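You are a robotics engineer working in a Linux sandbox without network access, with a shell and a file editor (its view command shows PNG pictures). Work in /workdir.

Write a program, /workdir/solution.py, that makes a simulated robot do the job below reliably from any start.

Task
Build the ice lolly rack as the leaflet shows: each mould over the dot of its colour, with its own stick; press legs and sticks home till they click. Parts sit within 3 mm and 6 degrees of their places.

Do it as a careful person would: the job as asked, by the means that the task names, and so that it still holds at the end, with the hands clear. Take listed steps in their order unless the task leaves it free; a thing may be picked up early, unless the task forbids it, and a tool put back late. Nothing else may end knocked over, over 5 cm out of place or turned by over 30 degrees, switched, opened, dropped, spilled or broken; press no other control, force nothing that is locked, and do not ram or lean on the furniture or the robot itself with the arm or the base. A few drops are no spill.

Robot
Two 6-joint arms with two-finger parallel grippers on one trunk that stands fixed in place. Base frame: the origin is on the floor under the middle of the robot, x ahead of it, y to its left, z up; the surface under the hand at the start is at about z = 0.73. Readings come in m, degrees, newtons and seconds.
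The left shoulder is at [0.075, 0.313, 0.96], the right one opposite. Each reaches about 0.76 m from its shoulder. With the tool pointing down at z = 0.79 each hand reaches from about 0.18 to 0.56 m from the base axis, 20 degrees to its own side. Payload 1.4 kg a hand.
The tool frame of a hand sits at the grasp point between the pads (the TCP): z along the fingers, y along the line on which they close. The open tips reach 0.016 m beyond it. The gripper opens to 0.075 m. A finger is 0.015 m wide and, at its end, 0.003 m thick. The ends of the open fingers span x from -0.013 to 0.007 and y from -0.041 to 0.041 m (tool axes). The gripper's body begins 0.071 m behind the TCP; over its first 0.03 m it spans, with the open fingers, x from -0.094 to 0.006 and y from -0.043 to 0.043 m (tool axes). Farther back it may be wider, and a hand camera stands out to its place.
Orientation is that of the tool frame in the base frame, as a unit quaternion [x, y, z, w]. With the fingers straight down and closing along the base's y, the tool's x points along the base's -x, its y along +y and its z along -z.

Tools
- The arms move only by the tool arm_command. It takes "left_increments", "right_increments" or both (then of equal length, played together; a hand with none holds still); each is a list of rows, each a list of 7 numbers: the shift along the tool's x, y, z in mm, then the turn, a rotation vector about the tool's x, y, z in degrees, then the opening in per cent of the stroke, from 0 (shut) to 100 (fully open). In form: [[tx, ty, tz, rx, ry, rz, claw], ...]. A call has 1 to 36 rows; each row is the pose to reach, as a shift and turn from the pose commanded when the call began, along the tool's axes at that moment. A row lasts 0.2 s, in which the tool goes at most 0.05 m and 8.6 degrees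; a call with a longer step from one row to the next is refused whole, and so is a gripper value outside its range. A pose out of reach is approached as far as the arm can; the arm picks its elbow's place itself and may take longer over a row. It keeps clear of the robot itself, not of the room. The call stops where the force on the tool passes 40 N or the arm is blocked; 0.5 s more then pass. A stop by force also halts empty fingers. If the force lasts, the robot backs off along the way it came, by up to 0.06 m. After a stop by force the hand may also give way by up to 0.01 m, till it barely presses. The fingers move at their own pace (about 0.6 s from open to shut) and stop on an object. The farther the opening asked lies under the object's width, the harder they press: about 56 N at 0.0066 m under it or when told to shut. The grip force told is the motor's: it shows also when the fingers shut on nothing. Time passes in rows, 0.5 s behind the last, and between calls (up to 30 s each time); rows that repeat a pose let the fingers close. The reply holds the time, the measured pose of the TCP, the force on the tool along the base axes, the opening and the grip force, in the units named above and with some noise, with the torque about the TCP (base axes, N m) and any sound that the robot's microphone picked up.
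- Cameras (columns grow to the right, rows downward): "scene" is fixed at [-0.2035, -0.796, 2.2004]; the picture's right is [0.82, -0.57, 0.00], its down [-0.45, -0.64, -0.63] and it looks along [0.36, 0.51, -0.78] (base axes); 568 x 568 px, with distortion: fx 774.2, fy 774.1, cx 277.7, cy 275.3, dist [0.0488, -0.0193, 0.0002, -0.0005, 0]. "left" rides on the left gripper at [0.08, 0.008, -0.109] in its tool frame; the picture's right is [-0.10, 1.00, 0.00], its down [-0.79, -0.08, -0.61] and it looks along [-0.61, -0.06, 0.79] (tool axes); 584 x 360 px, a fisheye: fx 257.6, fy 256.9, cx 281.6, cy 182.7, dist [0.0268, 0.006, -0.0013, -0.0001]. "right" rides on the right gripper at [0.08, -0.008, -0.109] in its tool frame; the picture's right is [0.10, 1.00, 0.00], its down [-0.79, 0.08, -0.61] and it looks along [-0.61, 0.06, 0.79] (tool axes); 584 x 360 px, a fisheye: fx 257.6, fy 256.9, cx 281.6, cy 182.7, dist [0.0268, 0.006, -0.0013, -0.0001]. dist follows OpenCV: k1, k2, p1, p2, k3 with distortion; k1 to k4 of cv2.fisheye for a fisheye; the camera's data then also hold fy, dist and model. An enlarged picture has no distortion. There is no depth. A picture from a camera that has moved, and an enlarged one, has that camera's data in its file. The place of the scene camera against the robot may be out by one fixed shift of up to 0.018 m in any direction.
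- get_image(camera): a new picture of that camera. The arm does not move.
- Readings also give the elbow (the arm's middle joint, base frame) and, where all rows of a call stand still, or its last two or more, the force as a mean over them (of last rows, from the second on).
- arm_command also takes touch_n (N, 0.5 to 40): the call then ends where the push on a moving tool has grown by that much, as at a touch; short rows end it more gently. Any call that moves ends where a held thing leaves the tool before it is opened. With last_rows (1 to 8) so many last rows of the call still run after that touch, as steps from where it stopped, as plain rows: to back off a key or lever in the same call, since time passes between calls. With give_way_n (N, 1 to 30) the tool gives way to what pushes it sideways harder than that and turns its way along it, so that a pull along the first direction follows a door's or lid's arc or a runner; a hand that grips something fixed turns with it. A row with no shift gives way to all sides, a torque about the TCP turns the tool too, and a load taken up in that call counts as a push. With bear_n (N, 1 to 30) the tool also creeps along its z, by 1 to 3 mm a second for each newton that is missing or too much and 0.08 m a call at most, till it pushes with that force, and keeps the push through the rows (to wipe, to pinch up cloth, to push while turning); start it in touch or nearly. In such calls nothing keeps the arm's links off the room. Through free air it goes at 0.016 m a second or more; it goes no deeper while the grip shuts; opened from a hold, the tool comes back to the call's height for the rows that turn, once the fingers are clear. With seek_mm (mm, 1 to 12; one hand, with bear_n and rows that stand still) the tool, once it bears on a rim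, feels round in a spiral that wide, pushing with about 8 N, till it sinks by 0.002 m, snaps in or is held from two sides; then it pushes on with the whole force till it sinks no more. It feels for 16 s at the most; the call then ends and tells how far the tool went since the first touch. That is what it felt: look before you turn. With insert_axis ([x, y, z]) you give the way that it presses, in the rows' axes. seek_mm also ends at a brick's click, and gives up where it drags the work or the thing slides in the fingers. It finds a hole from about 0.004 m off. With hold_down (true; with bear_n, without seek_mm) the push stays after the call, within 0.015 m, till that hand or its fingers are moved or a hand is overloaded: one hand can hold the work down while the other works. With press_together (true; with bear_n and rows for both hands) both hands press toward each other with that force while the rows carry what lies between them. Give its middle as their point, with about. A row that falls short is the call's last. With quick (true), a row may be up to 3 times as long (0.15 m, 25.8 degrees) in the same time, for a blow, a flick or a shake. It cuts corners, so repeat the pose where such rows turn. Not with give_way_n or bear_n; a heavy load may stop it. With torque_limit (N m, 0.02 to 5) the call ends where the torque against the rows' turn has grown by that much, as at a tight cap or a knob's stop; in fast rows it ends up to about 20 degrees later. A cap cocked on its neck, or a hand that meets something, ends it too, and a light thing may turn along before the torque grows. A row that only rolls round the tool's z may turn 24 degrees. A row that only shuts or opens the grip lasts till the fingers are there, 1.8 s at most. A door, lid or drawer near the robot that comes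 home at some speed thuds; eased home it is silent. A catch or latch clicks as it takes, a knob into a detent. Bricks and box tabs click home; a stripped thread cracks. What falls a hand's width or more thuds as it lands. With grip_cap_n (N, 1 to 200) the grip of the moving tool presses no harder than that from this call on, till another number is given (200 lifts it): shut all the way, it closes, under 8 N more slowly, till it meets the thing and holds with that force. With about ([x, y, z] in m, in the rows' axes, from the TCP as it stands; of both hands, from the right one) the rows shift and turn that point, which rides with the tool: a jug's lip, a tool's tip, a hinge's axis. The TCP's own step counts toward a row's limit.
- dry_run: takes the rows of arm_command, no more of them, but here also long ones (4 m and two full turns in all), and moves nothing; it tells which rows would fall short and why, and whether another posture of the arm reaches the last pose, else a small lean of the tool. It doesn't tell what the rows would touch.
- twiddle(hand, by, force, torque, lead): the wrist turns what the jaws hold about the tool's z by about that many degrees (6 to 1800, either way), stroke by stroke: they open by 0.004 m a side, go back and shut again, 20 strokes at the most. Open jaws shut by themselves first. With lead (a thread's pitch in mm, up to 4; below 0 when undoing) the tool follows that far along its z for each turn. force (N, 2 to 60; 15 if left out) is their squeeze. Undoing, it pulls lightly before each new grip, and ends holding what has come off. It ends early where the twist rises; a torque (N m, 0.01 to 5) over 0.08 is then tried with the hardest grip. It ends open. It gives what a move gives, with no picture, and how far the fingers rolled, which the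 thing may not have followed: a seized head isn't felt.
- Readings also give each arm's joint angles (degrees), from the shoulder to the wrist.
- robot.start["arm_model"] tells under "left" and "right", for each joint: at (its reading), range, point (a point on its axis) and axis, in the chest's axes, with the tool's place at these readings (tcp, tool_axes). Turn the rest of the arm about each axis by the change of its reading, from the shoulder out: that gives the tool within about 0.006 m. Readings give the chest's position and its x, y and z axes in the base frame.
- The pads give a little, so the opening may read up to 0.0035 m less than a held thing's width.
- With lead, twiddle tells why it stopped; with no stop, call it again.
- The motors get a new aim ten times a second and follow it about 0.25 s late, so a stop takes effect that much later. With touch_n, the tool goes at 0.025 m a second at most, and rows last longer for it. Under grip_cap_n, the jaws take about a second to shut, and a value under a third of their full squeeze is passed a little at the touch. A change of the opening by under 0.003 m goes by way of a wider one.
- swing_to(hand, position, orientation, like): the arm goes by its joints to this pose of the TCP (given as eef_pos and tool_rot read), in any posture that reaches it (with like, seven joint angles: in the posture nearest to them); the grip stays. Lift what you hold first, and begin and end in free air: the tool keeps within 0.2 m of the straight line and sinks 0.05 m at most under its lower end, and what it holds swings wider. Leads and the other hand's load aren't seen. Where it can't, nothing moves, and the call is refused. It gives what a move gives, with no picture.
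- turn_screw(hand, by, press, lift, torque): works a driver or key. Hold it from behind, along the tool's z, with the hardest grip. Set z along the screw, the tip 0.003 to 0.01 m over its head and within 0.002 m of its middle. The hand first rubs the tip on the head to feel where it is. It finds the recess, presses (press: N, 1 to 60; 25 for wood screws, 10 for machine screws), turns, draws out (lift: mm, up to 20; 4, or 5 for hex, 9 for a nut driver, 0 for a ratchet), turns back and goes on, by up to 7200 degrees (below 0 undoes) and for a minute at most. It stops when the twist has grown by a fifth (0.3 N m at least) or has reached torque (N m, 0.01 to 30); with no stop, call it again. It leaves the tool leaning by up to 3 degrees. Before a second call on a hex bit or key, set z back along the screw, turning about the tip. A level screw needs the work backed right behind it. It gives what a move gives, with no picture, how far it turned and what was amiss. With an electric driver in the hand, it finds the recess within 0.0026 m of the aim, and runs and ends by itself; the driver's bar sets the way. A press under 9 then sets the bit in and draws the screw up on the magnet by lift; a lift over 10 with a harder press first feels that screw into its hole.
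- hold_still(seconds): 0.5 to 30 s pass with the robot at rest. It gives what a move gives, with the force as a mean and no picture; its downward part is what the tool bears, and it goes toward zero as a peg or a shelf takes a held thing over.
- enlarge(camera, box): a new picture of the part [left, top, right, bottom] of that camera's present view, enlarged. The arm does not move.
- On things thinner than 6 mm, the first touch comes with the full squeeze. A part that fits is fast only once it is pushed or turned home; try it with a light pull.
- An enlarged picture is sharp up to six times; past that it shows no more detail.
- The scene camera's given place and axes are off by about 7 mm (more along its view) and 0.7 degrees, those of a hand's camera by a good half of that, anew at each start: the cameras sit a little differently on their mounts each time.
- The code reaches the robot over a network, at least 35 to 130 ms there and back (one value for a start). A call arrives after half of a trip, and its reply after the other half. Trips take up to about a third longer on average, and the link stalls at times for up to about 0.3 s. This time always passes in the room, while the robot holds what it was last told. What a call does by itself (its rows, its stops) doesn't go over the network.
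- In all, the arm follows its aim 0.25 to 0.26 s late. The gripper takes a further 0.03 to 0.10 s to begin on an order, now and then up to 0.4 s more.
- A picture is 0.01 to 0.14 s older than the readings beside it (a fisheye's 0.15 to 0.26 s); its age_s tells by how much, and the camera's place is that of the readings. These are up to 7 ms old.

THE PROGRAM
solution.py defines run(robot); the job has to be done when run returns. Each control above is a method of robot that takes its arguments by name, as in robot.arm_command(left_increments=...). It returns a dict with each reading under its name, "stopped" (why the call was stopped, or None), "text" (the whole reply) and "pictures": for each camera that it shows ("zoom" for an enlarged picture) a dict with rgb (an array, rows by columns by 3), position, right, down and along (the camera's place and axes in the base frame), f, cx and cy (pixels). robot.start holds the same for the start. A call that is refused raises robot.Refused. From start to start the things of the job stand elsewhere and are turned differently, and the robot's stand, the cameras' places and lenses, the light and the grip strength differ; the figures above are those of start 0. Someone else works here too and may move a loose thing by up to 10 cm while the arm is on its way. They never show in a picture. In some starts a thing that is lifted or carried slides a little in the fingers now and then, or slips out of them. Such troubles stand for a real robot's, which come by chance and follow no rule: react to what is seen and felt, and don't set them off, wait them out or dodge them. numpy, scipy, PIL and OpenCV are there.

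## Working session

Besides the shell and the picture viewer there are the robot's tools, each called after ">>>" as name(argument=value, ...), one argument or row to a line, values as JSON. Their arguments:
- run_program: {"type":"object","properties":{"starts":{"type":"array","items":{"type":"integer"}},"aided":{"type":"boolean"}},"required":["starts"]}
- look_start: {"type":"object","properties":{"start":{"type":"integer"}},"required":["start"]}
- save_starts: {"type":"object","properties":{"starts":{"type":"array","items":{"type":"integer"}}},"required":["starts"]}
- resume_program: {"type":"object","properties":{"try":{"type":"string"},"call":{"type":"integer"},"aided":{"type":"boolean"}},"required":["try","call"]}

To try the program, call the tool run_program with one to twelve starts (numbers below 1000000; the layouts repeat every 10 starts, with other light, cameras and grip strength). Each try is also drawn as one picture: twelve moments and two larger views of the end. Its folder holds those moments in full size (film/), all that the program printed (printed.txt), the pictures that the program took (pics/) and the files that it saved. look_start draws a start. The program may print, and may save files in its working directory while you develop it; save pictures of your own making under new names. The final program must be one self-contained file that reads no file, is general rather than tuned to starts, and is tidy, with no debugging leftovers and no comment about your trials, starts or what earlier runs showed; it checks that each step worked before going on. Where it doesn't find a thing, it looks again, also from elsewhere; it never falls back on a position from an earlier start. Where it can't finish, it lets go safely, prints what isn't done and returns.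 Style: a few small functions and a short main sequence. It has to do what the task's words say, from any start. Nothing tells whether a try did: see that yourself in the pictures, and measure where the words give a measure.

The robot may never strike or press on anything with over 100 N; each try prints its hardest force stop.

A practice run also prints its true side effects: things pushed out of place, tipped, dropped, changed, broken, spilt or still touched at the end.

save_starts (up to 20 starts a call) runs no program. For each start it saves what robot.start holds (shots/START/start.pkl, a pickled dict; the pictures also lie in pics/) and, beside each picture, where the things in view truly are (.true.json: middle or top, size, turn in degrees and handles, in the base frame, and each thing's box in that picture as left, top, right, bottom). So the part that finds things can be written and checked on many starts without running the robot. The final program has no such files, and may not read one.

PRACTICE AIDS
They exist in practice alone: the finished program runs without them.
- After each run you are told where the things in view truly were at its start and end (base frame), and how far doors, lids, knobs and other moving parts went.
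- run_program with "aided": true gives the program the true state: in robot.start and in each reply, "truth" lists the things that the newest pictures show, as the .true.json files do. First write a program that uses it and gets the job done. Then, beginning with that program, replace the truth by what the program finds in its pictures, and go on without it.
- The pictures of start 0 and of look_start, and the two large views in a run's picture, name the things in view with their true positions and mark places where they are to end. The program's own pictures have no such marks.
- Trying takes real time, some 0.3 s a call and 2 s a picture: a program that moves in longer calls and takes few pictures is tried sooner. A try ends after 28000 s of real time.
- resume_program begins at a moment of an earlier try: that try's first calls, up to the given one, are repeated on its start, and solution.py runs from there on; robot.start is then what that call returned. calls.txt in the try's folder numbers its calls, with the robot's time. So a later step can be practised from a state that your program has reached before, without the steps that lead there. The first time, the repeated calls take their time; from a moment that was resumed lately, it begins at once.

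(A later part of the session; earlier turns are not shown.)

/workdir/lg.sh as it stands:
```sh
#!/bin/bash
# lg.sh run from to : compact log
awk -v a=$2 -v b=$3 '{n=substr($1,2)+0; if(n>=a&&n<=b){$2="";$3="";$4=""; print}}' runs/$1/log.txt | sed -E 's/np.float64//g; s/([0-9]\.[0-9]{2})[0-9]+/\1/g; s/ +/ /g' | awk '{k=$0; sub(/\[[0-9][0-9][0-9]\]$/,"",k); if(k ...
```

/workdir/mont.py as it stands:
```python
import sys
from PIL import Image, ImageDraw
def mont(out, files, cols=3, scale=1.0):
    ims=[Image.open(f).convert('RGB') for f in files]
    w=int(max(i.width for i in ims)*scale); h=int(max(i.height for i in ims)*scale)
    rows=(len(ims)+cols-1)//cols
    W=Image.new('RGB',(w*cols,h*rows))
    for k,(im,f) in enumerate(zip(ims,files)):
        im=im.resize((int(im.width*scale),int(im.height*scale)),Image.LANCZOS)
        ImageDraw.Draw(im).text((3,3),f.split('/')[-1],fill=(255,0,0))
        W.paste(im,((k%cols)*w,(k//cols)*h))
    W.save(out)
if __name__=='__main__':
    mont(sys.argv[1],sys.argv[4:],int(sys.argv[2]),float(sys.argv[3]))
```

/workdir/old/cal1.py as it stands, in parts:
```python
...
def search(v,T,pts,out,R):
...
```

```bash
cd /workdir; cat t43.py; python3 t43.py 022_start42 198 208; python3 t43.py 022_start42 223 235; cd runs/022_start44; python3 ../../mont.py ../../v/m1.png 4 0.55 n011.jpg n012.jpg n013.jpg n014.jpg n015.jpg n019.jpg n027.jpg n028.jpg
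```

```text
from dev import *
from t21 import parse
run,a,b=sys.argv[1],int(sys.argv[2]),int(sys.argv[3])
R={d['n']:d for d in parse(f'runs/{run}/replies.txt')}; prev=None
for n in range(a-3,b+1):
    if n not in R: break
    d=R[n]
    if n>=a:
      hs=[h for h in SIDE if h+'_increments' in d['args']]
      if hs and prev:
        hand=hs[0]; k,row=d['args'][hand+'_increments']; aim=tool_of(hand,prev)@nudge(row[:6]); T=tool_of(hand,d)
        print(n,hand[0],k,'move',np.array(row).round(0),'lag %.1f'%length(step_of(inv(T)@aim)[:3]),(inverse(hand,aim)[0]-inverse(hand,T)[0]).round(1),'q',joints_of(hand,d).round(0),'F',np.array(d[hand+'_force']),'at',np.array(d[hand+'_eef_pos']).round(3),d.get('heard',''))
      else: print(n,d['name'])
    if 'left_eef_pos' in d: prev=d
198 enlarge
199 r 5 move [-0. -0. 29. -0. -0.  0. 90.] lag 2.9 [-0.  -0.1 -0.3 -0.  -0.   0.3] q [ 51.  52.  73.  22. -26. -37.] F [-3.7 -4.4  0.2] at [0.38 0.17 0.82] 
200 r 6 move [-1. -3. 34.  0. -0.  0. 90.] lag 1.9 [ 0.2  0.1  0.1 -0.1  0.6  0.2] q [ 52.  58.  66.  21. -26. -36.] F [-1.1 -1.7  0.9] at [0.38 0.19 0.79] 
201 r 2 move [ 1.  1.  1.  0.  0.  0. 90.] lag 0.8 [-0.   0.1 -0.1  0.3 -0.1 -0.2] q [ 53.  58.  66.  21. -25. -36.] F [1.2 0.2 0.4] at [0.38 0.19 0.79] 
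202 r 3 move [-0.  0. -0.  0. -0. -0.  0.] lag 0.8 [ 0.  -0.1  0.3 -0.6  0.1 -0.1] q [ 52.  59.  66.  22. -25. -35.] F [-2.1 -2.8  0.3] at [0.38 0.19 0.79] 
203 r 6 move [-22.  -2. -27.  -0.   0.  -0.   0.] lag 10.3 [-0.1 -0.7 -0.7  0.7 -0.2 -0.2] q [ 52.  56.  64.  27. -25. -36.] F [ 2.9  2.8 -0.8] at [0.38 0.19 0.82] 
204 r 8 move [22.  2. 26. -0.  0.  0.  0.] lag 10.9 [ 0.   0.3  1.6 -1.4 -0.   0.4] q [ 52.  59.  65.  23. -25. -36.] F [-1.8 -3.5  0. ] at [0.38 0.19 0.79] 
205 r 3 move [ 0.  0.  0. -0.  0. -0. 85.] lag 0.6 [ 0.   0.  -0.   0.1  0.   0.1] q [ 52.  59.  65.  23. -25. -36.] F [-2.6 -3.   0.6] at [0.38 0.19 0.79] 
206 r 6 move [ -2.  -0. -35.  -0.   0.   0.  85.] lag 7.2 [-0.2 -0.7 -0.   0.3 -0.4 -0.4] q [ 51.  54.  70.  25. -25. -37.] F [ 2.6  3.3 -0.6] at [0.38 0.17 0.81] 
207 r 6 move [ -4.  -1. -35.   0.  -1.  -0.  85.] lag 1.0 [ 0.2  0.3 -0.7  0.6  0.5  0.1] q [ 49.  47.  75.  25. -27. -38.] F [ 1.   0.9 -1.8] at [0.38 0.15 0.84] 
208 r 18 move [ 162. -119. -384.   39.   -2.   44.   85.] lag 4.0 [ 0.5 -0.7  1.2 -0.6  0.7  0.4] q [  5.  18.  80.  42. -22. -24.] F [ 2.1  0.1 -0.8] at [ 0.53 -0.21  1.03] 
223 enlarge
224 r 5 move [-4. -9. 30.  0.  0.  0. 95.] lag 2.4 [ 0.1  0.5 -0.7  0.8  0.4 -0. ] q [ 55.  61.  50.  43. -15. -31.] F [ 3.6  5.  -0.2] at [0.38 0.18 0.83] 
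225 r 6 move [ 4. -1. 36.  0.  1.  0. 95.] lag 1.0 [ 0.  -0.   0.2 -0.3 -0.   0.4] q [ 56.  68.  42.  44. -14. -30.] F [-1.9 -1.8  0.2] at [0.38 0.19 0.8 ] 
226 r 2 move [ 0.  1.  1.  0. -0.  0. 95.] lag 0.8 [ 0.  -0.3  0.7 -0.7 -0.1 -0.1] q [ 56.  69.  42.  44. -14. -30.] F [-2.9 -5.3  0.1] at [0.38 0.19 0.8 ] 
227 r 3 move [ 0.  0.  0. -0.  0. -0.  0.] lag 1.6 [-0.2 -0.   0.   0.  -0.1 -0.2] q [ 56.  69.  41.  44. -14. -30.] F [1.5 1.4 1.5] at [0.38 0.2  0.8 ] 
228 r 6 move [-17.  -2. -31.   0.  -0.  -0.   0.] lag 11.1 [-0.  -1.1  0.  -0.1  0.1 -0.2] q [ 56.  69.  36.  51. -14. -30.] F [ 0.5  0.5 -1. ] at [0.37 0.19 0.82] 
229 r 9 move [17.  2. 31. -0.  0.  0.  0.] lag 10.9 [ 0.1  0.6  0.9 -0.8 -0.   0.4] q [ 56.  69.  40.  45. -14. -30.] F [-1.3 -2.9  0.5] at [0.38 0.2  0.8 ] 
230 r 3 move [ 0. -0.  0.  0.  0. -0. 85.] lag 0.3 [ 0.   0.1 -0.4  0.3 -0.   0. ] q [ 56.  69.  40.  45. -14. -30.] F [1.  0.5 0.6] at [0.38 0.2  0.79] 
231 r 6 move [ -1.   1. -35.  -0.   0.   0.  85.] lag 6.8 [-0.3 -0.6 -0.1  0.3 -0.3 -0.4] q [ 55.  63.  47.  45. -14. -30.] F [ 2.2  3.8 -0.9] at [0.37 0.18 0.82] 
232 r 2 move [-2. -3. -6.  0. -1. -0. 85.] lag 3.5 [-0.  -0.2  1.  -0.5 -0.2 -0.2] q [ 55.  62.  46.  46. -14. -30.] F [-1.4 -1.4  0.1] at [0.37 0.18 0.83] 
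233 r 2 move [ 3.  1.  2. -0.  0. -0. 85.] lag 3.0 [ 0.   0.1 -0.6  0.3 -0.1 -0.1] q [ 55.  62.  48.  45. -14. -30.] F [0.6 2.5 0. ] at [0.37 0.18 0.82] 
234 r 5 move [  3.  10. -29.  -0.  -0.  -0.  85.] lag 0.7 [ 0.1 -0.2  0.3 -0.3  0.2  0.2] q [ 55.  54.  58.  43. -14. -31.] F [ 2.   2.6 -0.2] at [0.36 0.16 0.85] 
235 r 18 move [ 228. -162. -336.   31.   -0.   47.   85.] lag 5.0 [ 0.7  0.4 -1.4  1.1  0.8  0.4] q [ 10.  23.  68.  57.  -8. -20.] F [-8.3 -0.3 -5.2] at [ 0.51 -0.21  1.03] 
```

View /workdir/v/m1.png

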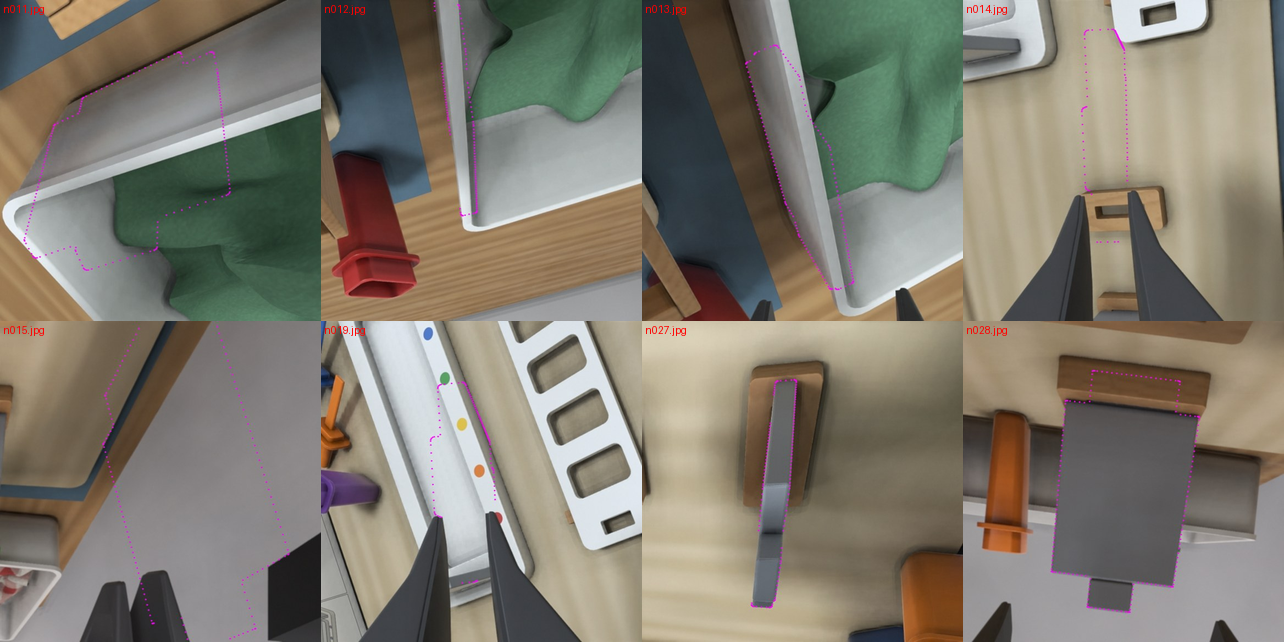

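```bash
cd /workdir; python3 t43.py 022_start44 355 361 | cut -c1-190;  grep -h "\[('base" runs/022_start4*/log.txt | sed -E "s/[(')]//g; s/ (mould|stick)//g" | cut -c1-260
python3 - <<'E'
import glob,re,collections,numpy as np
S=collections.defaultdict(list)
for f in glob.glob('runs/02[12]_*/log.txt'):
    k=None
    for l in open(f):
        if '=====' in l: k=l.split()[-2]
        m=re.search(r' (inspect|pre-grasp|sits \S+( \S+)?) ([0-9.]+) \[',l)
        if m and k: S[m.group(1).split()[0],k].append(float(m.group(3)))
for k in sorted(S): print(k,len(S[k]),np.sort(S[k])[:12].round(2))
E
```

```text
355 enlarge
356 r 6 move [ 5.  2. 35.  0.  1. -1. 93.] lag 1.6 [-0.2  0.1 -1.   1.8 -0.2 -0.1] q [ 55.  65.  61. -17. -26. -16.] F [-1.8 -3.3  0.6] at [0.41 0.31 0.86] 
357 r 6 move [ 3.  0. 34. -0.  1.  0. 93.] lag 4.5 [-0.1  0.  -0.5 -0.3 -0.2  0.4] q [ 57.  77.  40.  -7. -25. -15.] F [-6.  -9.4  0.3] at [0.41 0.34 0.84] 
358 r 2 move [-4. -2. -0.  0. -1.  0. 93.] lag 4.9 [-0.1 -0.4  1.3 -0.5 -0.1 -0. ] q [ 57.  77.  38.  -6. -25. -15.] F [ 8.1 10.1 -2. ] at [0.41 0.34 0.85] 
359 r 2 move [ 5.  1. -1. -0.  0.  0. 93.] lag 7.5 [-0.  -0.4 -0.2 -0.1 -0.1 -0.2] q [ 57.  77.  40.  -7. -25. -15.] F [ 1.2  2.5 -2.1] at [0.41 0.34 0.84] 
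360 r 3 move [ 0.  0. -0. -0. -0. -0. 93.] lag 0.0 [0. 0. 0. 0. 0. 0.] q [ 57.  77.  40.  -7. -25. -15.] F [ 1.5  3.  -0.6] at [0.41 0.34 0.84] 
361 r 12 move [ -4.  -3. -65.   0.   0.  -0.  93.] lag 4.2 [ 0.1 -1.   1.1 -0.5  0.6 -0.3] q [ 53.  59.  70. -18. -28. -16.] F [ 4.   6.  -1.9] at [0.4  0.28 0.86] 
#146 t209 r474 c78 [base, 1.0, pan, 0.82, leg, 0.84, leg, 0.58, plate, 0.95, red, 0.84, orange, 0.82, yellow, 0.83, green, 0.79, blue, 0.73, purple, 0.76, red, 0.88, orange, 0.71, yellow, 0.67, green, 0.69, blue, 0.26, purple, 0.87] 
#140 t184 r405 c49 [base, 1.0, pan, 0.77, leg, 0.82, leg, 0.8, plate, 0.91, red, 0.73, orange, 0.69, yellow, 0.92, green, 0.62, blue, 0.73, purple, 0.78, red, 0.88, orange, 0.71, yellow, 0.78, green, 0.77, blue, 0.79, purple, 0.86] 
#139 t190 r432 c71 [base, 1.0, pan, 0.75, leg, 0.83, leg, 0.46, plate, 0.94, red, 0.9, orange, 0.4, yellow, 0.86, green, 0.88, blue, 0.79, purple, 0.82, red, 0.82, orange, 0.83, yellow, 0.9, green, 0.72, blue, 0.88, purple, 0.84] 
#145 t192 r413 c62 [base, 1.0, pan, 0.5, leg, 0.73, leg, 0.6, plate, 0.86, red, 0.93, orange, 0.87, yellow, 0.84, green, 0.78, blue, 0.76, purple, 0.69, red, 0.84, orange, 0.77, yellow, 0.7, green, 0.73, blue, 0.78, purple, 0.9] 
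#149 t209 r461 c60 [base, 1.0, pan, 0.69, leg, 0.84, leg, 0.87, plate, 0.94, red, 0.78, orange, 0.77, yellow, 0.82, green, 0.76, blue, 0.73, purple, 0.84, red, 0.85, orange, 0.8, yellow, 0.75, green, 0.51, blue, 0.82, purple, 0.87] 
#144 t195 r391 c45 [base, 1.0, pan, 0.68, leg, 0.69, leg, 0.74, plate, 0.97, red, 0.79, orange, 0.85, yellow, 0.71, green, 0.77, blue, 0.77, purple, 0.84, red, 0.8, orange, 0.79, yellow, 0.77, green, 0.82, blue, 0.79, purple, 0.78] 
('inspect', 'leg') 35 [0.09 0.21 0.72 0.82 0.88 0.88 0.89 0.9  0.9  0.91 0.91 0.91]
('inspect', 'mould') 106 [0.   0.   0.   0.06 0.07 0.18 0.22 0.31 0.36 0.51 0.61 0.66]
('inspect', 'pan') 10 [0.34 0.77 0.77 0.83 0.84 0.9  0.91 0.93 0.94 0.97]
('inspect', 'plate') 14 [0.95 0.95 0.95 0.96 0.97 0.97 0.97 0.98 0.98 0.98 0.99 0.99]
('inspect', 'stick') 30 [0.05 0.15 0.68 0.77 0.8  0.81 0.82 0.83 0.83 0.84 0.85 0.85]
('pre-grasp', 'leg') 34 [0.66 0.8  0.86 0.87 0.88 0.89 0.89 0.89 0.89 0.9  0.91 0.91]
('pre-grasp', 'mould') 118 [0.   0.   0.   0.62 0.66 0.67 0.68 0.68 0.71 0.73 0.74 0.75]
('pre-grasp', 'pan') 14 [0.   0.   0.   0.   0.87 0.89 0.91 0.91 0.94 0.94 0.95 0.96]
('pre-grasp', 'plate') 14 [0.9  0.9  0.92 0.94 0.95 0.96 0.96 0.96 0.97 0.97 0.97 0.98]
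('pre-grasp', 'stick') 50 [0.   0.7  0.78 0.81 0.86 0.86 0.86 0.86 0.89 0.89 0.89 0.89]
('sits', 'leg') 58 [0.79 0.79 0.82 0.82 0.83 0.83 0.87 0.87 0.87 0.87 0.88 0.88]
('sits', 'mould') 138 [0.33 0.33 0.58 0.58 0.58 0.65 0.65 0.67 0.67 0.69 0.69 0.69]
('sits', 'pan') 19 [0.73 0.73 0.82 0.82 0.83 0.83 0.86 0.86 0.89 0.89 0.9  0.9 ]
('sits', 'plate') 33 [0.76 0.76 0.79 0.79 0.81 0.81 0.82 0.82 0.83 0.83 0.83 0.83]
('sits', 'stick') 28 [0.6  0.6  0.62 0.62 0.62 0.62 0.62 0.66 0.66 0.69 0.69 0.69]
```

```bash
cd /workdir; ./lg.sh 022_start46 194 332 150; ./lg.sh 022_start40 238 385 150
```

```text
#194 onto 0.98 [0.27 0.31 0.09 0. 0. 0.04] [ 0.55 -2.25 -1.96 4.48] [007]
#194 sits leg 0.89 [ 0.56 0.51 -0.65 0.06 -0.28 -1.28] 0.73 [009]
#194 ===== leg 0
#202 inspect 0.92 [ 0.15 -1.94 0.79 -0.87 -0.27 -0.09] [011]
#202 try left 0.54 [ 1. 1. -0.07 27.92 213.62 -1.21 -1.88]
#207 pre-grasp 0.92 [ 0.49 0.09 -0.12 0.26 -0.04 0.04] [012]
#210 gripped [-0.61 -0.06 -0.21 0.24 -0.1 0.04] 0.05 0.05
#212 own left 0.13 pass None
#215 watch 0.86 2.71 [ 0.73 0.21 -1.19 0.62 -2.53 0.87] 0.05 [013]
#218 watch 0.83 0.93 [ 0.15 -0.27 -0.21 -0.13 -1.04 -0.54] 0.05 [014]
#218 onto 0.98 [-0.73 -0.85 0.23 0.03 0.01 0.04] [ 2.78 -1.67 0.86 -0.85] [015]
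#218 in hand [-0.59 -0.72 -0.32 0.15 -0.77 -0.12]
#223 over [-3.1 -3.7 16. ] h16.0 [-7.9 5.2 0.1] [-0.3, 0.3, -1.4] m0
#224 low [-2. -5.6 15.2] h15.2 [-8.4 4.8 -0.1] [0.5, 0.2, 0.0] m0
#225 feel 1 [-7.6 -0.2 10.2] h10.2 [-7.4 6. 0. ] [-1.6, 0.6, 0.1] m0
#226 feel 1 [-0.8 -1. 8.7] h8.7 [-7.5 4.6 0.2] [0.2, -0.2, 0.3] m0
#227 feel 1 [-0.6 -1.1 8.4] h8.4 [-7.5 4.6 0.3] [1.2, 0.4, 1.3] m0
#228 feel 0 [-0.1 -0.6 8.5] h8.5 [-7.8 5.1 0.2] [-0.4, -1.4, 1.1] m0
#229 feel -0.6 [ 0.2 -0.4 9. ] h9.0 [-8.1 5.4 -0.2] [-2.7, 0.3, 1.9] m0
#230 feel -1.2 [3.5 2. 9.2] h9.2 [-8. 5.1 -0.1] [-0.7, -3.4, 1.3] m0
#231 feel -1.8 [3.2 1.9 9.7] h9.7 [-8.5 5.5 -0.2] [-0.4, -2.8, 0.5] m0
#232 upright [4.9 4.7 9.9] h9.9 [-0.3 0.4 0.3] [-2.6, 1.5, 0.5] m0
#237 over [-5. -1.8 14.7] h14.7 [-8.1 5.1 -0.1] [2.3, -2.9, -1.4] m0
#238 low [-3.6 -3.1 13.1] h13.1 [-8.5 4.7 -0. ] [-1.4, 1.3, 0.2] m0
#239 feel 1 [-4.8 0.1 9.7] h9.7 [-7.6 5. -0. ] [-7.6, 4.0, 1.5] m0
#240 feel 1 [-3.9 -0.6 9.4] h9.4 [-7.6 4.9 -0.1] [1.9, -0.7, 1.4] m0
#241 feel 0 [1.7 0.4 9.7] h9.7 [-8. 4.2 -0.3] [-2.9, 0.3, 0.3] m0
#242 feel -0.6 [2.6 1.8 9. ] h9.0 [-7.9 4.5 -0.1] [-8.9, 4.5, 1.4] m0
#243 feel -1.2 [ 3.3 2.3 10.2] h10.2 [-8.3 4.7 -0.5] [-0.3, -1.7, 1.9] m0
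#244 feel -1.8 [ 3.3 2.6 10.1] h10.1 [-8.4 4.9 -0.6] [-3.3, -0.3, 1.1] m0
#245 upright [ 6.5 7.4 10. ] h10.0 [ 0.6 -0.2 0.3] [-1.7, 2.5, 0.1] m0
#250 over [-2.1 -5. 17.4] h17.4 [-8.2 4.5 -0.2] [-0.2, 0.3, -0.2] m0
#251 low [-1.4 -5.5 11.1] h11.1 [-8.2 4.4 -0.3] [0.5, -0.3, 1.5] m0
#252 feel 1 [-2.9 -5.7 10.9] h10.9 [-8.4 4.7 -0.7] [-0.8, 1.6, 2.0] m0
#253 feel 0 [ 2.2 -1.6 10.4] h10.4 [-7.9 4.3 -0.3] [-0.1, -1.2, 3.1] m0
#254 feel -0.6 [ 1. -0.1 8.9] h8.9 [-8. 4.9 -0.5] [0.4, -1.9, 2.2] m0
#255 feel -0.6 [ 0.5 -0.5 8.9] h8.9 [-8.4 5.2 -0.7] [-1.3, 1.8, 2.0] m0
#256 feel -1.2 [3.1 1.5 8.8] h8.8 [-8.3 5.4 -0.2] [-2.7, -0.3, 1.9] m0
#257 feel -1.8 [3.1 1.3 8.9] h8.9 [-8.4 5.3 -0.3] [-0.9, -1.8, 2.9] m0
#258 upright [1.7 0.2 8.5] h8.5 [-1.1 0.8 -0.4] [-0.5, 0.1, 1.6] m0
#259 relaxed [1.7 0.1 8.9] h8.9 [-1.2 0.8 -0.4] [1.6, -2.2, 1.1] m0
#263 watch 0.85 2.50 [ 0.8 0.87 -0.48 0.84 -0.96 1.69] 0.05 [017]
#266 watch 0.84 0.95 [-0.07 -0.06 0.54 0.97 2.1 2.12] 0.05 [018]
#266 onto 0.94 [-0.24 0.26 -0.24 0.01 0.01 0.08] [ 2.84 -0.19 -0.79 -1.7 ] [019]
#266 in hand [-0.28 -0.16 0.34 1.08 2.21 2.24]
#268 over [ 3.9 3.3 14.8] h14.8 [ 8. -5.1 -0. ] [0.0, 0.3, 0.1] m0
#269 low [ 4.4 2.6 10.5] h10.5 [ 7.9 -5.1 0.1] [-1.1, 1.0, 1.4] m0
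#270 feel 1 [ 4.2 2.6 10.6] h10.6 [ 7.9 -5.1 0.1] [1.1, -0.7, 3.2] m0
#271 feel 0 [-2.6 -0.4 5.6] h5.6 [ 8.1 -4.4 -0.2] [-0.5, 2.4, 0.1] m0
#272 HEARD ['heard: snap']
#272 upright [-0.1 0.7 -0.2] h-0.2 [ 1.2 -1. 0. ] [3.4, -3.2, 2.0] m-1
#273 HEARD ['heard: pop']
#273 relaxed [0.3 0.1 0.8] h0.8 [ 1.1 -0.9 0.1] [-1.3, 1.7, 0.8] m1
#281 onto 0.83 [-0.3 0.12 0.09 0.01 0.01 -0.12] [ 5.64 0.61 -1.25 -2.02] [021]
#281 sits leg 0.83 [-0.02 -0.29 0.71 0.19 0.22 0.19] 0.78 [023]
#295 press on leg 0 3 [ 2.64 -0.76 0.13] 1
#296 press on leg 0 6 [ 2.56 -0.67 0.31] 1
#297 HEARD ['heard: pop']
#313 HEARD ['heard: snap']
#313 press on leg 0 3 [-0.13 -0.55 0.23] 1
#330 HEARD ['heard: snap']
#332 ===== plate 0
#238 onto 0.87 [ 0.08 -0.78 -0.28 -0.02 -0.02 -0.01] [ 0.34 3.19 -0.73 -0.89] [019]
#238 sits leg 0.82 [-0.84 -2.13 -0.9 -3.04 1.11 0.94] 1.44 [021]
#238 ===== plate 0
#245 inspect 0.96 [ 0.03 0.11 0.34 -0.02 0.19 0.03] [023]
#245 try left 0.56 [ 1. 1. 2.06 -3.7 186.15 -1.33 3.22]
#249 pre-grasp 0.96 [ 0.92 -0.96 0.16 0.11 -0.44 -0.12] [024]
#253 gripped [ 0.36 0.28 -0.4 -0.05 -0.01 0.06] 0.05 0.05
#255 own left 0.05 pass None
#258 watch 0.72 1.37 [-0.38 0.62 0.18 1.28 -0.23 -3.12] 0.05 [025]
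#262 watch 0.69 0.72 [ 0.25 -0.39 -0.04 1.44 -0.15 -2.81] 0.05 [026]
#266 watch 0.70 0.68 [ 0.19 0.3 0.06 1.36 -0.06 -2.96] 0.05 [027]
#270 watch 0.68 0.34 [ 0.32 0.77 0.26 1.26 -0.01 -3.18] 0.05 [028]
#273 watch 0.72 0.33 [-0.03 0.84 0.28 1.26 -0.01 -3.13] 0.05 [029]
#273 onto 0.86 [ 0.39 1.12 0.21 -0.01 0.02 -0.01] [ 0. 0. 1.55 2.49 0.15 0.81 -0.8 0.34 -1.43 0.65] [030]
#273 in hand [ 0.31 1.04 0.19 1.25 -0.01 -3.15]
#278 over [-4.6 -1. 18.5] h19.1 [-0.3 -6.5 -0.1] [0.5, -0.1, -1.4] m0
#279 low [-4.8 -0.7 13.6] h14.3 [-0.3 -6.5 -0.1] [1.4, -0.7, 1.5] m0
#280 feel 1 [-4.8 -0.5 13.6] h14.1 [-0.2 -6.6 -0.1] [-1.0, 1.6, 3.4] m0
#281 HEARD ['heard: pop, pop']
#281 feel 0 [ 0.6 -1.3 9.7] h9.9 [-0.1 -6.8 -0.1] [-1.9, 0.5, 1.0] m2
#282 feel 0 [-0.2 -1.4 9.5] h9.9 [-0.2 -6.6 0.2] [0.2, -1.1, 2.6] m2
#283 feel -0.6 [ 0.4 -0.6 9.2] h9.4 [ 0.1 -6.3 0.1] [-1.9, 0.0, 3.3] m2
#284 feel -1.2 [1.9 0.6 9.7] h10.0 [ 0.1 -6.2 0.1] [0.4, -1.0, 7.1] m2
#285 feel -1.8 [ 4.4 0.5 10.9] h11.0 [ 0. -6.3 0.5] [-1.6, -0.7, 3.8] m2
#286 upright [ 2. -1.8 9.4] h10.3 [-0.4 0.2 0.4] [-2.1, 1.1, 0.6] m2
#291 over [-4.2 2.1 19.6] h19.7 [ 0.1 -6.7 0.3] [-0.5, -0.3, 0.5] m2
#292 low [-4.1 2. 13.4] h13.5 [-0. -6.8 0.3] [0.0, 0.7, -0.4] m2
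#293 feel 1 [-7.4 1.3 9. ] h9.3 [-0.1 -5.9 0.1] [-5.4, 4.5, -0.5] m2
#294 feel 1 [-5.9 1.7 9.3] h9.4 [-0. -6.1 0.1] [0.2, -1.1, 3.9] m2
#295 feel 0 [ 0.3 1. 10.9] h11.5 [ 0.3 -6.8 0.1] [-3.5, 2.1, 2.5] m2
#296 feel -0.6 [-0.2 0.7 10.5] h11.2 [ 0.3 -6.4 0.2] [-1.0, 0.0, 2.5] m2
#297 feel -1.2 [ 1.3 0.8 10.9] h11.7 [ 0.3 -6.2 0.2] [-1.5, -0.8, 2.8] m2
#298 feel -1.8 [ 2.3 2.2 11.1] h11.9 [ 0.3 -6.1 0.5] [-3.8, 0.5, 2.6] m2
#299 upright [-0.8 1.5 9.1] h9.2 [0. 0. 0.2] [-2.8, 0.9, 1.0] m2
#302 over [-4.2 -1. 19.5] h19.5 [ 0. -6.7 0.2] [-0.6, 1.0, -0.8] m2
#303 low [-3. -1.7 15.8] h16.0 [-0.1 -6.8 0. ] [0.6, -0.6, -0.4] m2
#304 feel 1 [-10.1 0.5 10. ] h10.8 [ 0.3 -5. -0.3] [-3.4, 2.5, 0.3] m2
#305 feel 1 [-0.9 -1.5 10.5] h10.8 [ 0.1 -7.3 0. ] [0.2, -0.2, 1.3] m2
#306 feel 0 [-1.7 -1.3 10.5] h10.5 [ 0. -6.6 -0. ] [0.7, -0.7, 0.9] m2
#307 feel -0.6 [ 1. -0.8 10.7] h11.2 [ 0.2 -6.3 0. ] [-2.1, 0.5, 1.1] m2
#308 feel -1.2 [ 1.7 0.5 10.7] h11.1 [ 0.2 -6.2 0.3] [-2.2, 0.6, 1.3] m2
#309 feel -1.8 [ 3.5 -0.6 11. ] h11.6 [ 0.3 -6.1 0.5] [-1.0, -0.6, 2.1] m2
#310 upright [ 1.2 -3.4 9.7] h11.4 [-0.7 0.3 0.4] [-2.1, 1.1, 1.0] m2
#311 relaxed [ 0.4 -4. 9.8] h11.9 [-0.9 0.5 0.3] [4.8, -2.7, 0.0] m2
#315 watch 0.69 1.29 [-0.52 -0.03 0.04 0.54 -2.24 1.49] 0.05 [035]
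#318 watch 0.67 0.89 [-0.2 -0.32 0.72 1.01 -2.18 1.61] 0.05 [036]
#321 watch 0.71 0.77 [-0.04 -0.35 1.12 0.82 -2.18 1.66] 0.05 [037]
#325 watch 0.75 0.34 [-0.05 -0.66 1.4 0.69 -2.13 1.79] 0.05 [038]
#328 watch 0.78 0.31 [-0.07 -0.79 1.32 0.45 -2.08 1.75] 0.05 [039]
#328 onto 0.88 [ 0.06 0.04 -0.93 -0.06 0.03 -0.08] [ 0. 0. 1.19 0.36 0.53 -0.71 2.18 -0.66 0.95 0.77] [040]
#328 in hand [ 0.01 -0.58 1.57 0.43 -2.11 1.79]
#333 over [-4.7 0.6 19.8] h20.0 [ 0.1 -6.5 -0.1] [-7.6, 3.9, -1.3] m2
#334 low [-3.1 -1.1 16.8] h17.7 [-0.4 -6.9 0. ] [-0.4, -0.7, -0.6] m2
#335 feel 1 [-6.4 0.5 14.5] h14.6 [ 0. -6. 0.3] [-0.2, 0.5, 0.3] m2
#336 feel 1 [-2.5 -0. 13.8] h13.9 [ 0.1 -6.9 0.3] [-1.2, 0.8, 1.0] m2
#337 feel 0 [-0.5 -1.6 13.7] h13.7 [ 0. -6.8 0.1] [-2.5, 1.3, 0.8] m2
#338 feel -0.6 [ 1.6 1.9 11.4] h13.9 [ 1.1 -6.6 0.2] [-2.1, 1.1, 0.0] m2
#339 feel -1.2 [ 4.2 -4. 8.4] h9.0 [-0.3 -6.6 -0. ] [-0.4, 0.7, -0.7] m2
#340 feel -1.2 [-0.3 0.7 4.6] h5.7 [ 0.5 -5.5 0.1] [1.6, -1.2, -0.6] m2
#341 upright [-2.8 -2. 2. ] h2.0 [-0. 0.2 0. ] [-2.1, 1.5, -0.1] m2
#342 relaxed [-2.7 -2.1 1.8] h1.9 [0. 0.3 0. ] [-1.7, 1.6, -1.4] m2
#349 onto 0.84 [-0.85 -0.85 0.95 0. -0. 0.14] [ 0.36 0.77 0.13 -0. ] [045]
#349 sits plate 0.85 [-2.4 0.01 1.71 0.12 -0.87 -0.03] 2.13 [047]
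#363 HEARD ['heard: snap']
#363 press on leg 0 3 [ 0.07 -0.03 1.63] 1
#381 HEARD ['heard: snap']
#381 press on leg 0 3 [-0.07 0.3 0.17] 0
#383 ===== red mould 0
```

```bash
cd /workdir; ./lg.sh 022_start47 437 594 125 | grep -v "watch\|onto\|inspect\|pre-grasp\|gripped"; ./lg.sh 022_start42 480 664 125| grep -v "watch\|onto\|inspect\|pre-grasp\|gripped"
```

```text
#437 sits red mould 0.87 [-0.65 0.96 -0.16 0.9 -1.61 0.07] 0.64 [072]
#437 ===== yellow stick 0
#445 try left 3.01 [ 1. 1. -2.61 -24.88 338.06 0.11 -4.61]
#461 own left 67.04 pass ((2.35), (0.00), array([-12.61, 0. , 26.71, 0. , 159.25, 0. ]), array([-104.94, 20.09, 281.57, 71.01
#479 own right 0.14 pass None
#485 in hand [ 0.04 0.28 1.05 0.17 -0.37 0.58]
#491 entered [ 0.5 -0.4 48. ] h48.0 [-0.1 -0.1 -0.1] [1.1, 1.4, -0.3] m0
#492 lowered [ 0.7 -0.3 35.8] h35.8 [-0. -0.3 -0.2] [0.7, 0.4, 1.1] m0
#493 press 1 [ 0.5 0. 34.9] h34.9 [ 0.1 -0.3 -0.1] [-1.5, -1.8, 1.7] m1
#494 press 2.6 [ 0.7 0. 30.9] h30.9 [ 0. -0.3 -0.2] [0.1, 0.3, 3.1] m1
#495 press 2.6 [ 0.8 0. 28.5] h28.5 [ 0. -0.3 -0.2] [1.2, 1.1, 3.8] m1
#496 press 4.2 [ 0.6 -0. 27.4] h27.4 [ 0.3 -0.5 -0.2] [-1.8, -1.5, 3.4] m1
#497 press 5.8 [ 0.8 -0.2 26.8] h26.8 [ 0.1 -0.5 -0.1] [1.3, 1.2, 6.9] m1
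#498 press 7.4 [ 0.5 0. 20.1] h20.1 [-0.1 -0.1 -0.2] [-0.7, -0.9, 6.1] m1
#499 press 7.4 [ 0.5 0.1 15. ] h15.0 [-0.1 -0.1 -0.2] [1.1, 1.5, 6.6] m1
#500 press 7.4 [ 0. -0.1 8.3] h8.3 [-0.1 0.1 -0.2] [-0.8, -1.1, 5.4] m1
#501 HEARD ['heard: snap']
#501 press 7.4 [0.1 0.2 1.4] h1.4 [-0.1 0.1 -0.2] [1.0, 0.0, 6.1] m0
#502 relaxed [-0.5 -0.6 1.5] h1.5 [-0.3 0.1 -0.5] [-0.3, -0.1, 0.4] m0
#509 sits yellow stick 0.62 [-0.52 -0.22 0.25 0.13 0.12 0.27] 0.29 [085]
#509 ===== purple stick 0
#518 try right 3.51 [ 1. 1. 4.15 2.79 318.43 10.26 3.95]
#529 own right 62.54 pass ((2.47), (0.00), array([ -3.84, -0. , 27.94, -167.2 , -0. , 66.67]), array([-111.47, 86.09, 152.18,
#547 own right 67.22 pass ((2.42), (0.00), array([ -3.84, -0. , 27.94, -167.2 , -0. , 66.67]), array([-119.2 , 194.62, 128.41
#564 own left 0.22 pass None
#573 in hand [ 0.01 0.05 -0.18 0.65 0.04 -0.03]
#576 entered [ 0.7 0.8 45.3] h45.3 [ 0.2 -0.3 0.2] [0.3, -1.3, -0.1] m0
#577 lowered [ 1.4 0.1 35.5] h35.5 [-0.1 -0.4 0.1] [0.2, -0.5, 1.8] m0
#578 press 1 [ 1.7 0.1 33.6] h33.6 [-0.3 -0.7 0.1] [1.2, -2.0, 2.6] m1
#579 press 2.6 [ 0.9 -0.7 28.6] h28.6 [-0.4 -0.3 -0.1] [-0.1, -1.0, 2.7] m1
#580 press 2.6 [ 1. -0.8 27.7] h27.7 [-0.4 -0.3 -0.1] [0.2, -1.5, 4.8] m1
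#581 press 4.2 [ 1.1 -0.6 26.5] h26.5 [-0.5 -0.5 -0.1] [0.2, 2.2, 4.6] m1
#582 press 5.8 [ 1.5 -0.8 26. ] h26.0 [-0.5 -0.5 -0.1] [0.3, -1.0, 7.1] m1
#583 press 7.4 [ 1. -1.5 17. ] h17.0 [-0.4 -0.1 0.1] [-1.4, 1.2, 5.2] m1
#584 press 7.4 [ 0.8 -1.1 10.8] h10.8 [-0.4 -0.1 0.1] [-0.1, -0.3, 6.0] m1
#585 press 7.4 [ 0.8 -0.9 4.4] h4.4 [-0.3 -0. 0.1] [-0.8, -0.9, 6.2] m1
#586 HEARD ['heard: snap']
#586 press 7.4 [ 0.6 -0.9 0.6] h0.6 [-0.3 0. 0.2] [0.4, 1.4, 7.2] m0
#587 relaxed [0.5 0.1 1.3] h1.3 [-0.3 -0.1 0.3] [-0.4, -0.1, 2.3] m0
#594 sits purple stick 0.70 [-0.22 -0.68 0.45 0.1 0.23 0.53] 0.51 [103]
#594 ===== red stick 0
#480 sits orange mould 0.87 [ 0.05 0.52 -0.06 0.27 -1.78 -0.96] 0.51 [067]
#480 ===== red stick 0
#489 try right 3.07 [ 1. 0. -0.1 -19.87 266.03 -9.93 0.77]
#498 own right 57.91 pass ((2.33), (0.00), array([-12.61, 0. , 26.71, 0. , 159.25, 0. ]), array([-141.42, 129.21, 174.68, 43.
#503 own right 58.95 pass ((2.33), (0.00), array([-12.61, 0. , 26.71, 0. , 159.25, 0. ]), array([-124.05, -102.85, 114.14, 44
#520 own left 0.13 pass None
#527 in hand [ 0.83 0.81 -0.09 0.33 0.73 -0.57]
#529 entered [-0. -0. 43.2] h43.2 [-0.1 0. 0.3] [0.1, 0.8, 1.5] m0
#530 lowered [ 0.8 -0.4 34.1] h34.1 [-0.4 -0.4 0.2] [2.0, -1.6, 2.0] m0
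#531 press 1 [ 0.7 -0.2 31.4] h31.4 [-0.3 -0.3 0.2] [-0.1, 0.0, 2.0] m1
#532 press 2.6 [ 0.8 -0.6 27. ] h27.0 [-0.3 -0.3 0. ] [-0.2, 0.4, 2.6] m1
#533 press 2.6 [ 1. -0.4 26.3] h26.3 [-0.4 -0.6 0.1] [1.4, -1.5, 5.7] m1
#534 press 4.2 [ 0.7 -0.5 25.5] h25.5 [-0.5 -0.5 0.1] [-0.7, 1.8, 4.4] m1
#535 press 5.8 [ 1. -0.9 25.1] h25.1 [-0.4 -0.3 -0. ] [-1.4, 0.7, 7.6] m1
#536 press 7.4 [ 1.2 -0.9 16.5] h16.5 [-0.3 -0.2 -0. ] [0.3, -0.1, 6.9] m1
#537 press 7.4 [ 0.9 -0.7 9.4] h9.4 [-0.4 -0.3 0. ] [-0.3, -1.0, 5.6] m1
#538 press 7.4 [ 0.9 -0.9 2.3] h2.3 [-0.3 -0.1 -0. ] [0.0, 0.4, 6.5] m1
#539 HEARD ['heard: snap']
#539 press 7.4 [ 0.8 -0.8 0. ] h0.0 [-0.4 -0.2 0.1] [1.2, -0.3, 7.9] m0
#540 relaxed [ 0.7 -0.2 0.4] h0.4 [-0.4 -0.4 0. ] [-2.0, -0.1, 0.9] m0
#547 sits red stick 0.71 [ 0.43 -0.63 -0.42 0.64 -0.09 -0.69] 0.52 [080]
#547 ===== green stick 0
#555 try right 3.71 [ 1. 0. -1.14 -25.89 256.82 -15.25 0.97]
#566 own right 45.4 pass ((2.42), (0.00), array([ -3.84, -0. , 27.94, -167.2 , -0. , 66.67]), array([-100.44, -59.75, 156.57,
#570 own right 49.79 pass ((2.42), (0.00), array([ -3.84, -0. , 27.94, -167.2 , -0. , 66.67]), array([-103.8 , -139.7 , 145.9
#586 own left 0.21 pass None
#592 in hand [ 1.08 1.41 -1.29 -0.14 0.71 -0.51]
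#594 entered [-0.5 0.8 39. ] h39.0 [0.4 0.5 0. ] [-4.9, 5.5, -1.3] m0
#595 lowered [ 1.4 -0.7 30.3] h30.3 [-0.2 -0.1 0.2] [-0.2, -0.7, -0.1] m0
#596 press 1 [-0.5 0.4 20. ] h20.0 [ 0.3 0.5 -0.4] [-0.8, 0.1, 0.8] m1
#597 press 1 [-1.4 1.7 8. ] h8.0 [ 0.5 0.7 -0.3] [2.9, -3.7, 0.8] m1
#598 HEARD ['heard: pop, pop']
#598 press 1 [ 1.2 -0.4 3.7] h3.7 [-0.2 -0.1 -0.2] [-3.2, 3.9, 1.1] m3
#599 press 1 [ 1.1 -0.2 4.1] h4.1 [-0.1 -0.1 -0.3] [-0.7, 1.0, 3.2] m3
#600 press 2.6 [ 1.8 -0.3 4.3] h4.3 [-0.3 -0.4 -0.4] [1.2, -2.5, 3.1] m3
#601 press 4.2 [ 1.6 -0.6 3.2] h3.2 [-0.2 -0.2 -0.3] [-1.5, 1.7, 4.8] m3
#602 HEARD ['heard: snap, snap, snap']
#602 press 5.8 [ 2.1 -1.1 -0.3] h-0.3 [-0.1 -0.1 -0.4] [-1.1, 0.9, 6.1] m0
#603 relaxed [2.6 0.1 0.6] h0.6 [-0. 0.2 -0.6] [-1.2, 0.9, 0.2] m0
#611 sits green stick 0.74 [ 0.7 -0.73 0.54 0.26 -0.12 -1.47] 0.60 [093]
#611 ===== orange stick 0
#619 try right 3.09 [ 1. 1. 5.5 -25.63 101.86 -2.87 -3.21]
#630 own right 50.25 pass ((2.35), (0.00), array([-12.61, 0. , 26.71, 0. , 159.25, 0. ]), array([ -99.96, -137.86, 110.12, -2
#645 own left 0.12 pass None
#651 in hand [ 0.4 0.42 1.47 0.31 0.95 -0.15]
#657 entered [-1. 1. 40.7] h40.7 [0.3 0.3 0. ] [2.7, -2.0, -0.2] m0
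#658 lowered [ 0.4 0.3 33.5] h33.5 [-0.2 -0.3 -0. ] [1.4, -1.1, 2.4] m0
#659 press 1 [ 0.6 -0.1 30.7] h30.7 [-0.2 -0.3 -0.1] [1.1, -1.3, 2.6] m1
#660 press 2.6 [ 0.8 -0. 26.6] h26.6 [-0.2 -0.3 0. ] [0.9, -1.5, 4.1] m1
#661 press 2.6 [ 0.8 -0.1 26. ] h26.0 [-0.2 -0.3 0.1] [0.6, -0.4, 4.6] m1
#662 press 4.2 [ 0.4 -0.9 25.3] h25.3 [-0.2 -0.4 -0.1] [-0.6, 1.4, 5.6] m1
#663 press 5.8 [ 0.5 -1.2 20.5] h20.5 [-0.3 -0.3 -0.1] [2.9, -2.1, 5.8] m1
#664 press 5.8 [ 0.5 -1.3 18.5] h18.5 [-0.3 -0.3 -0.1] [0.3, -0.1, 6.1] m1
```

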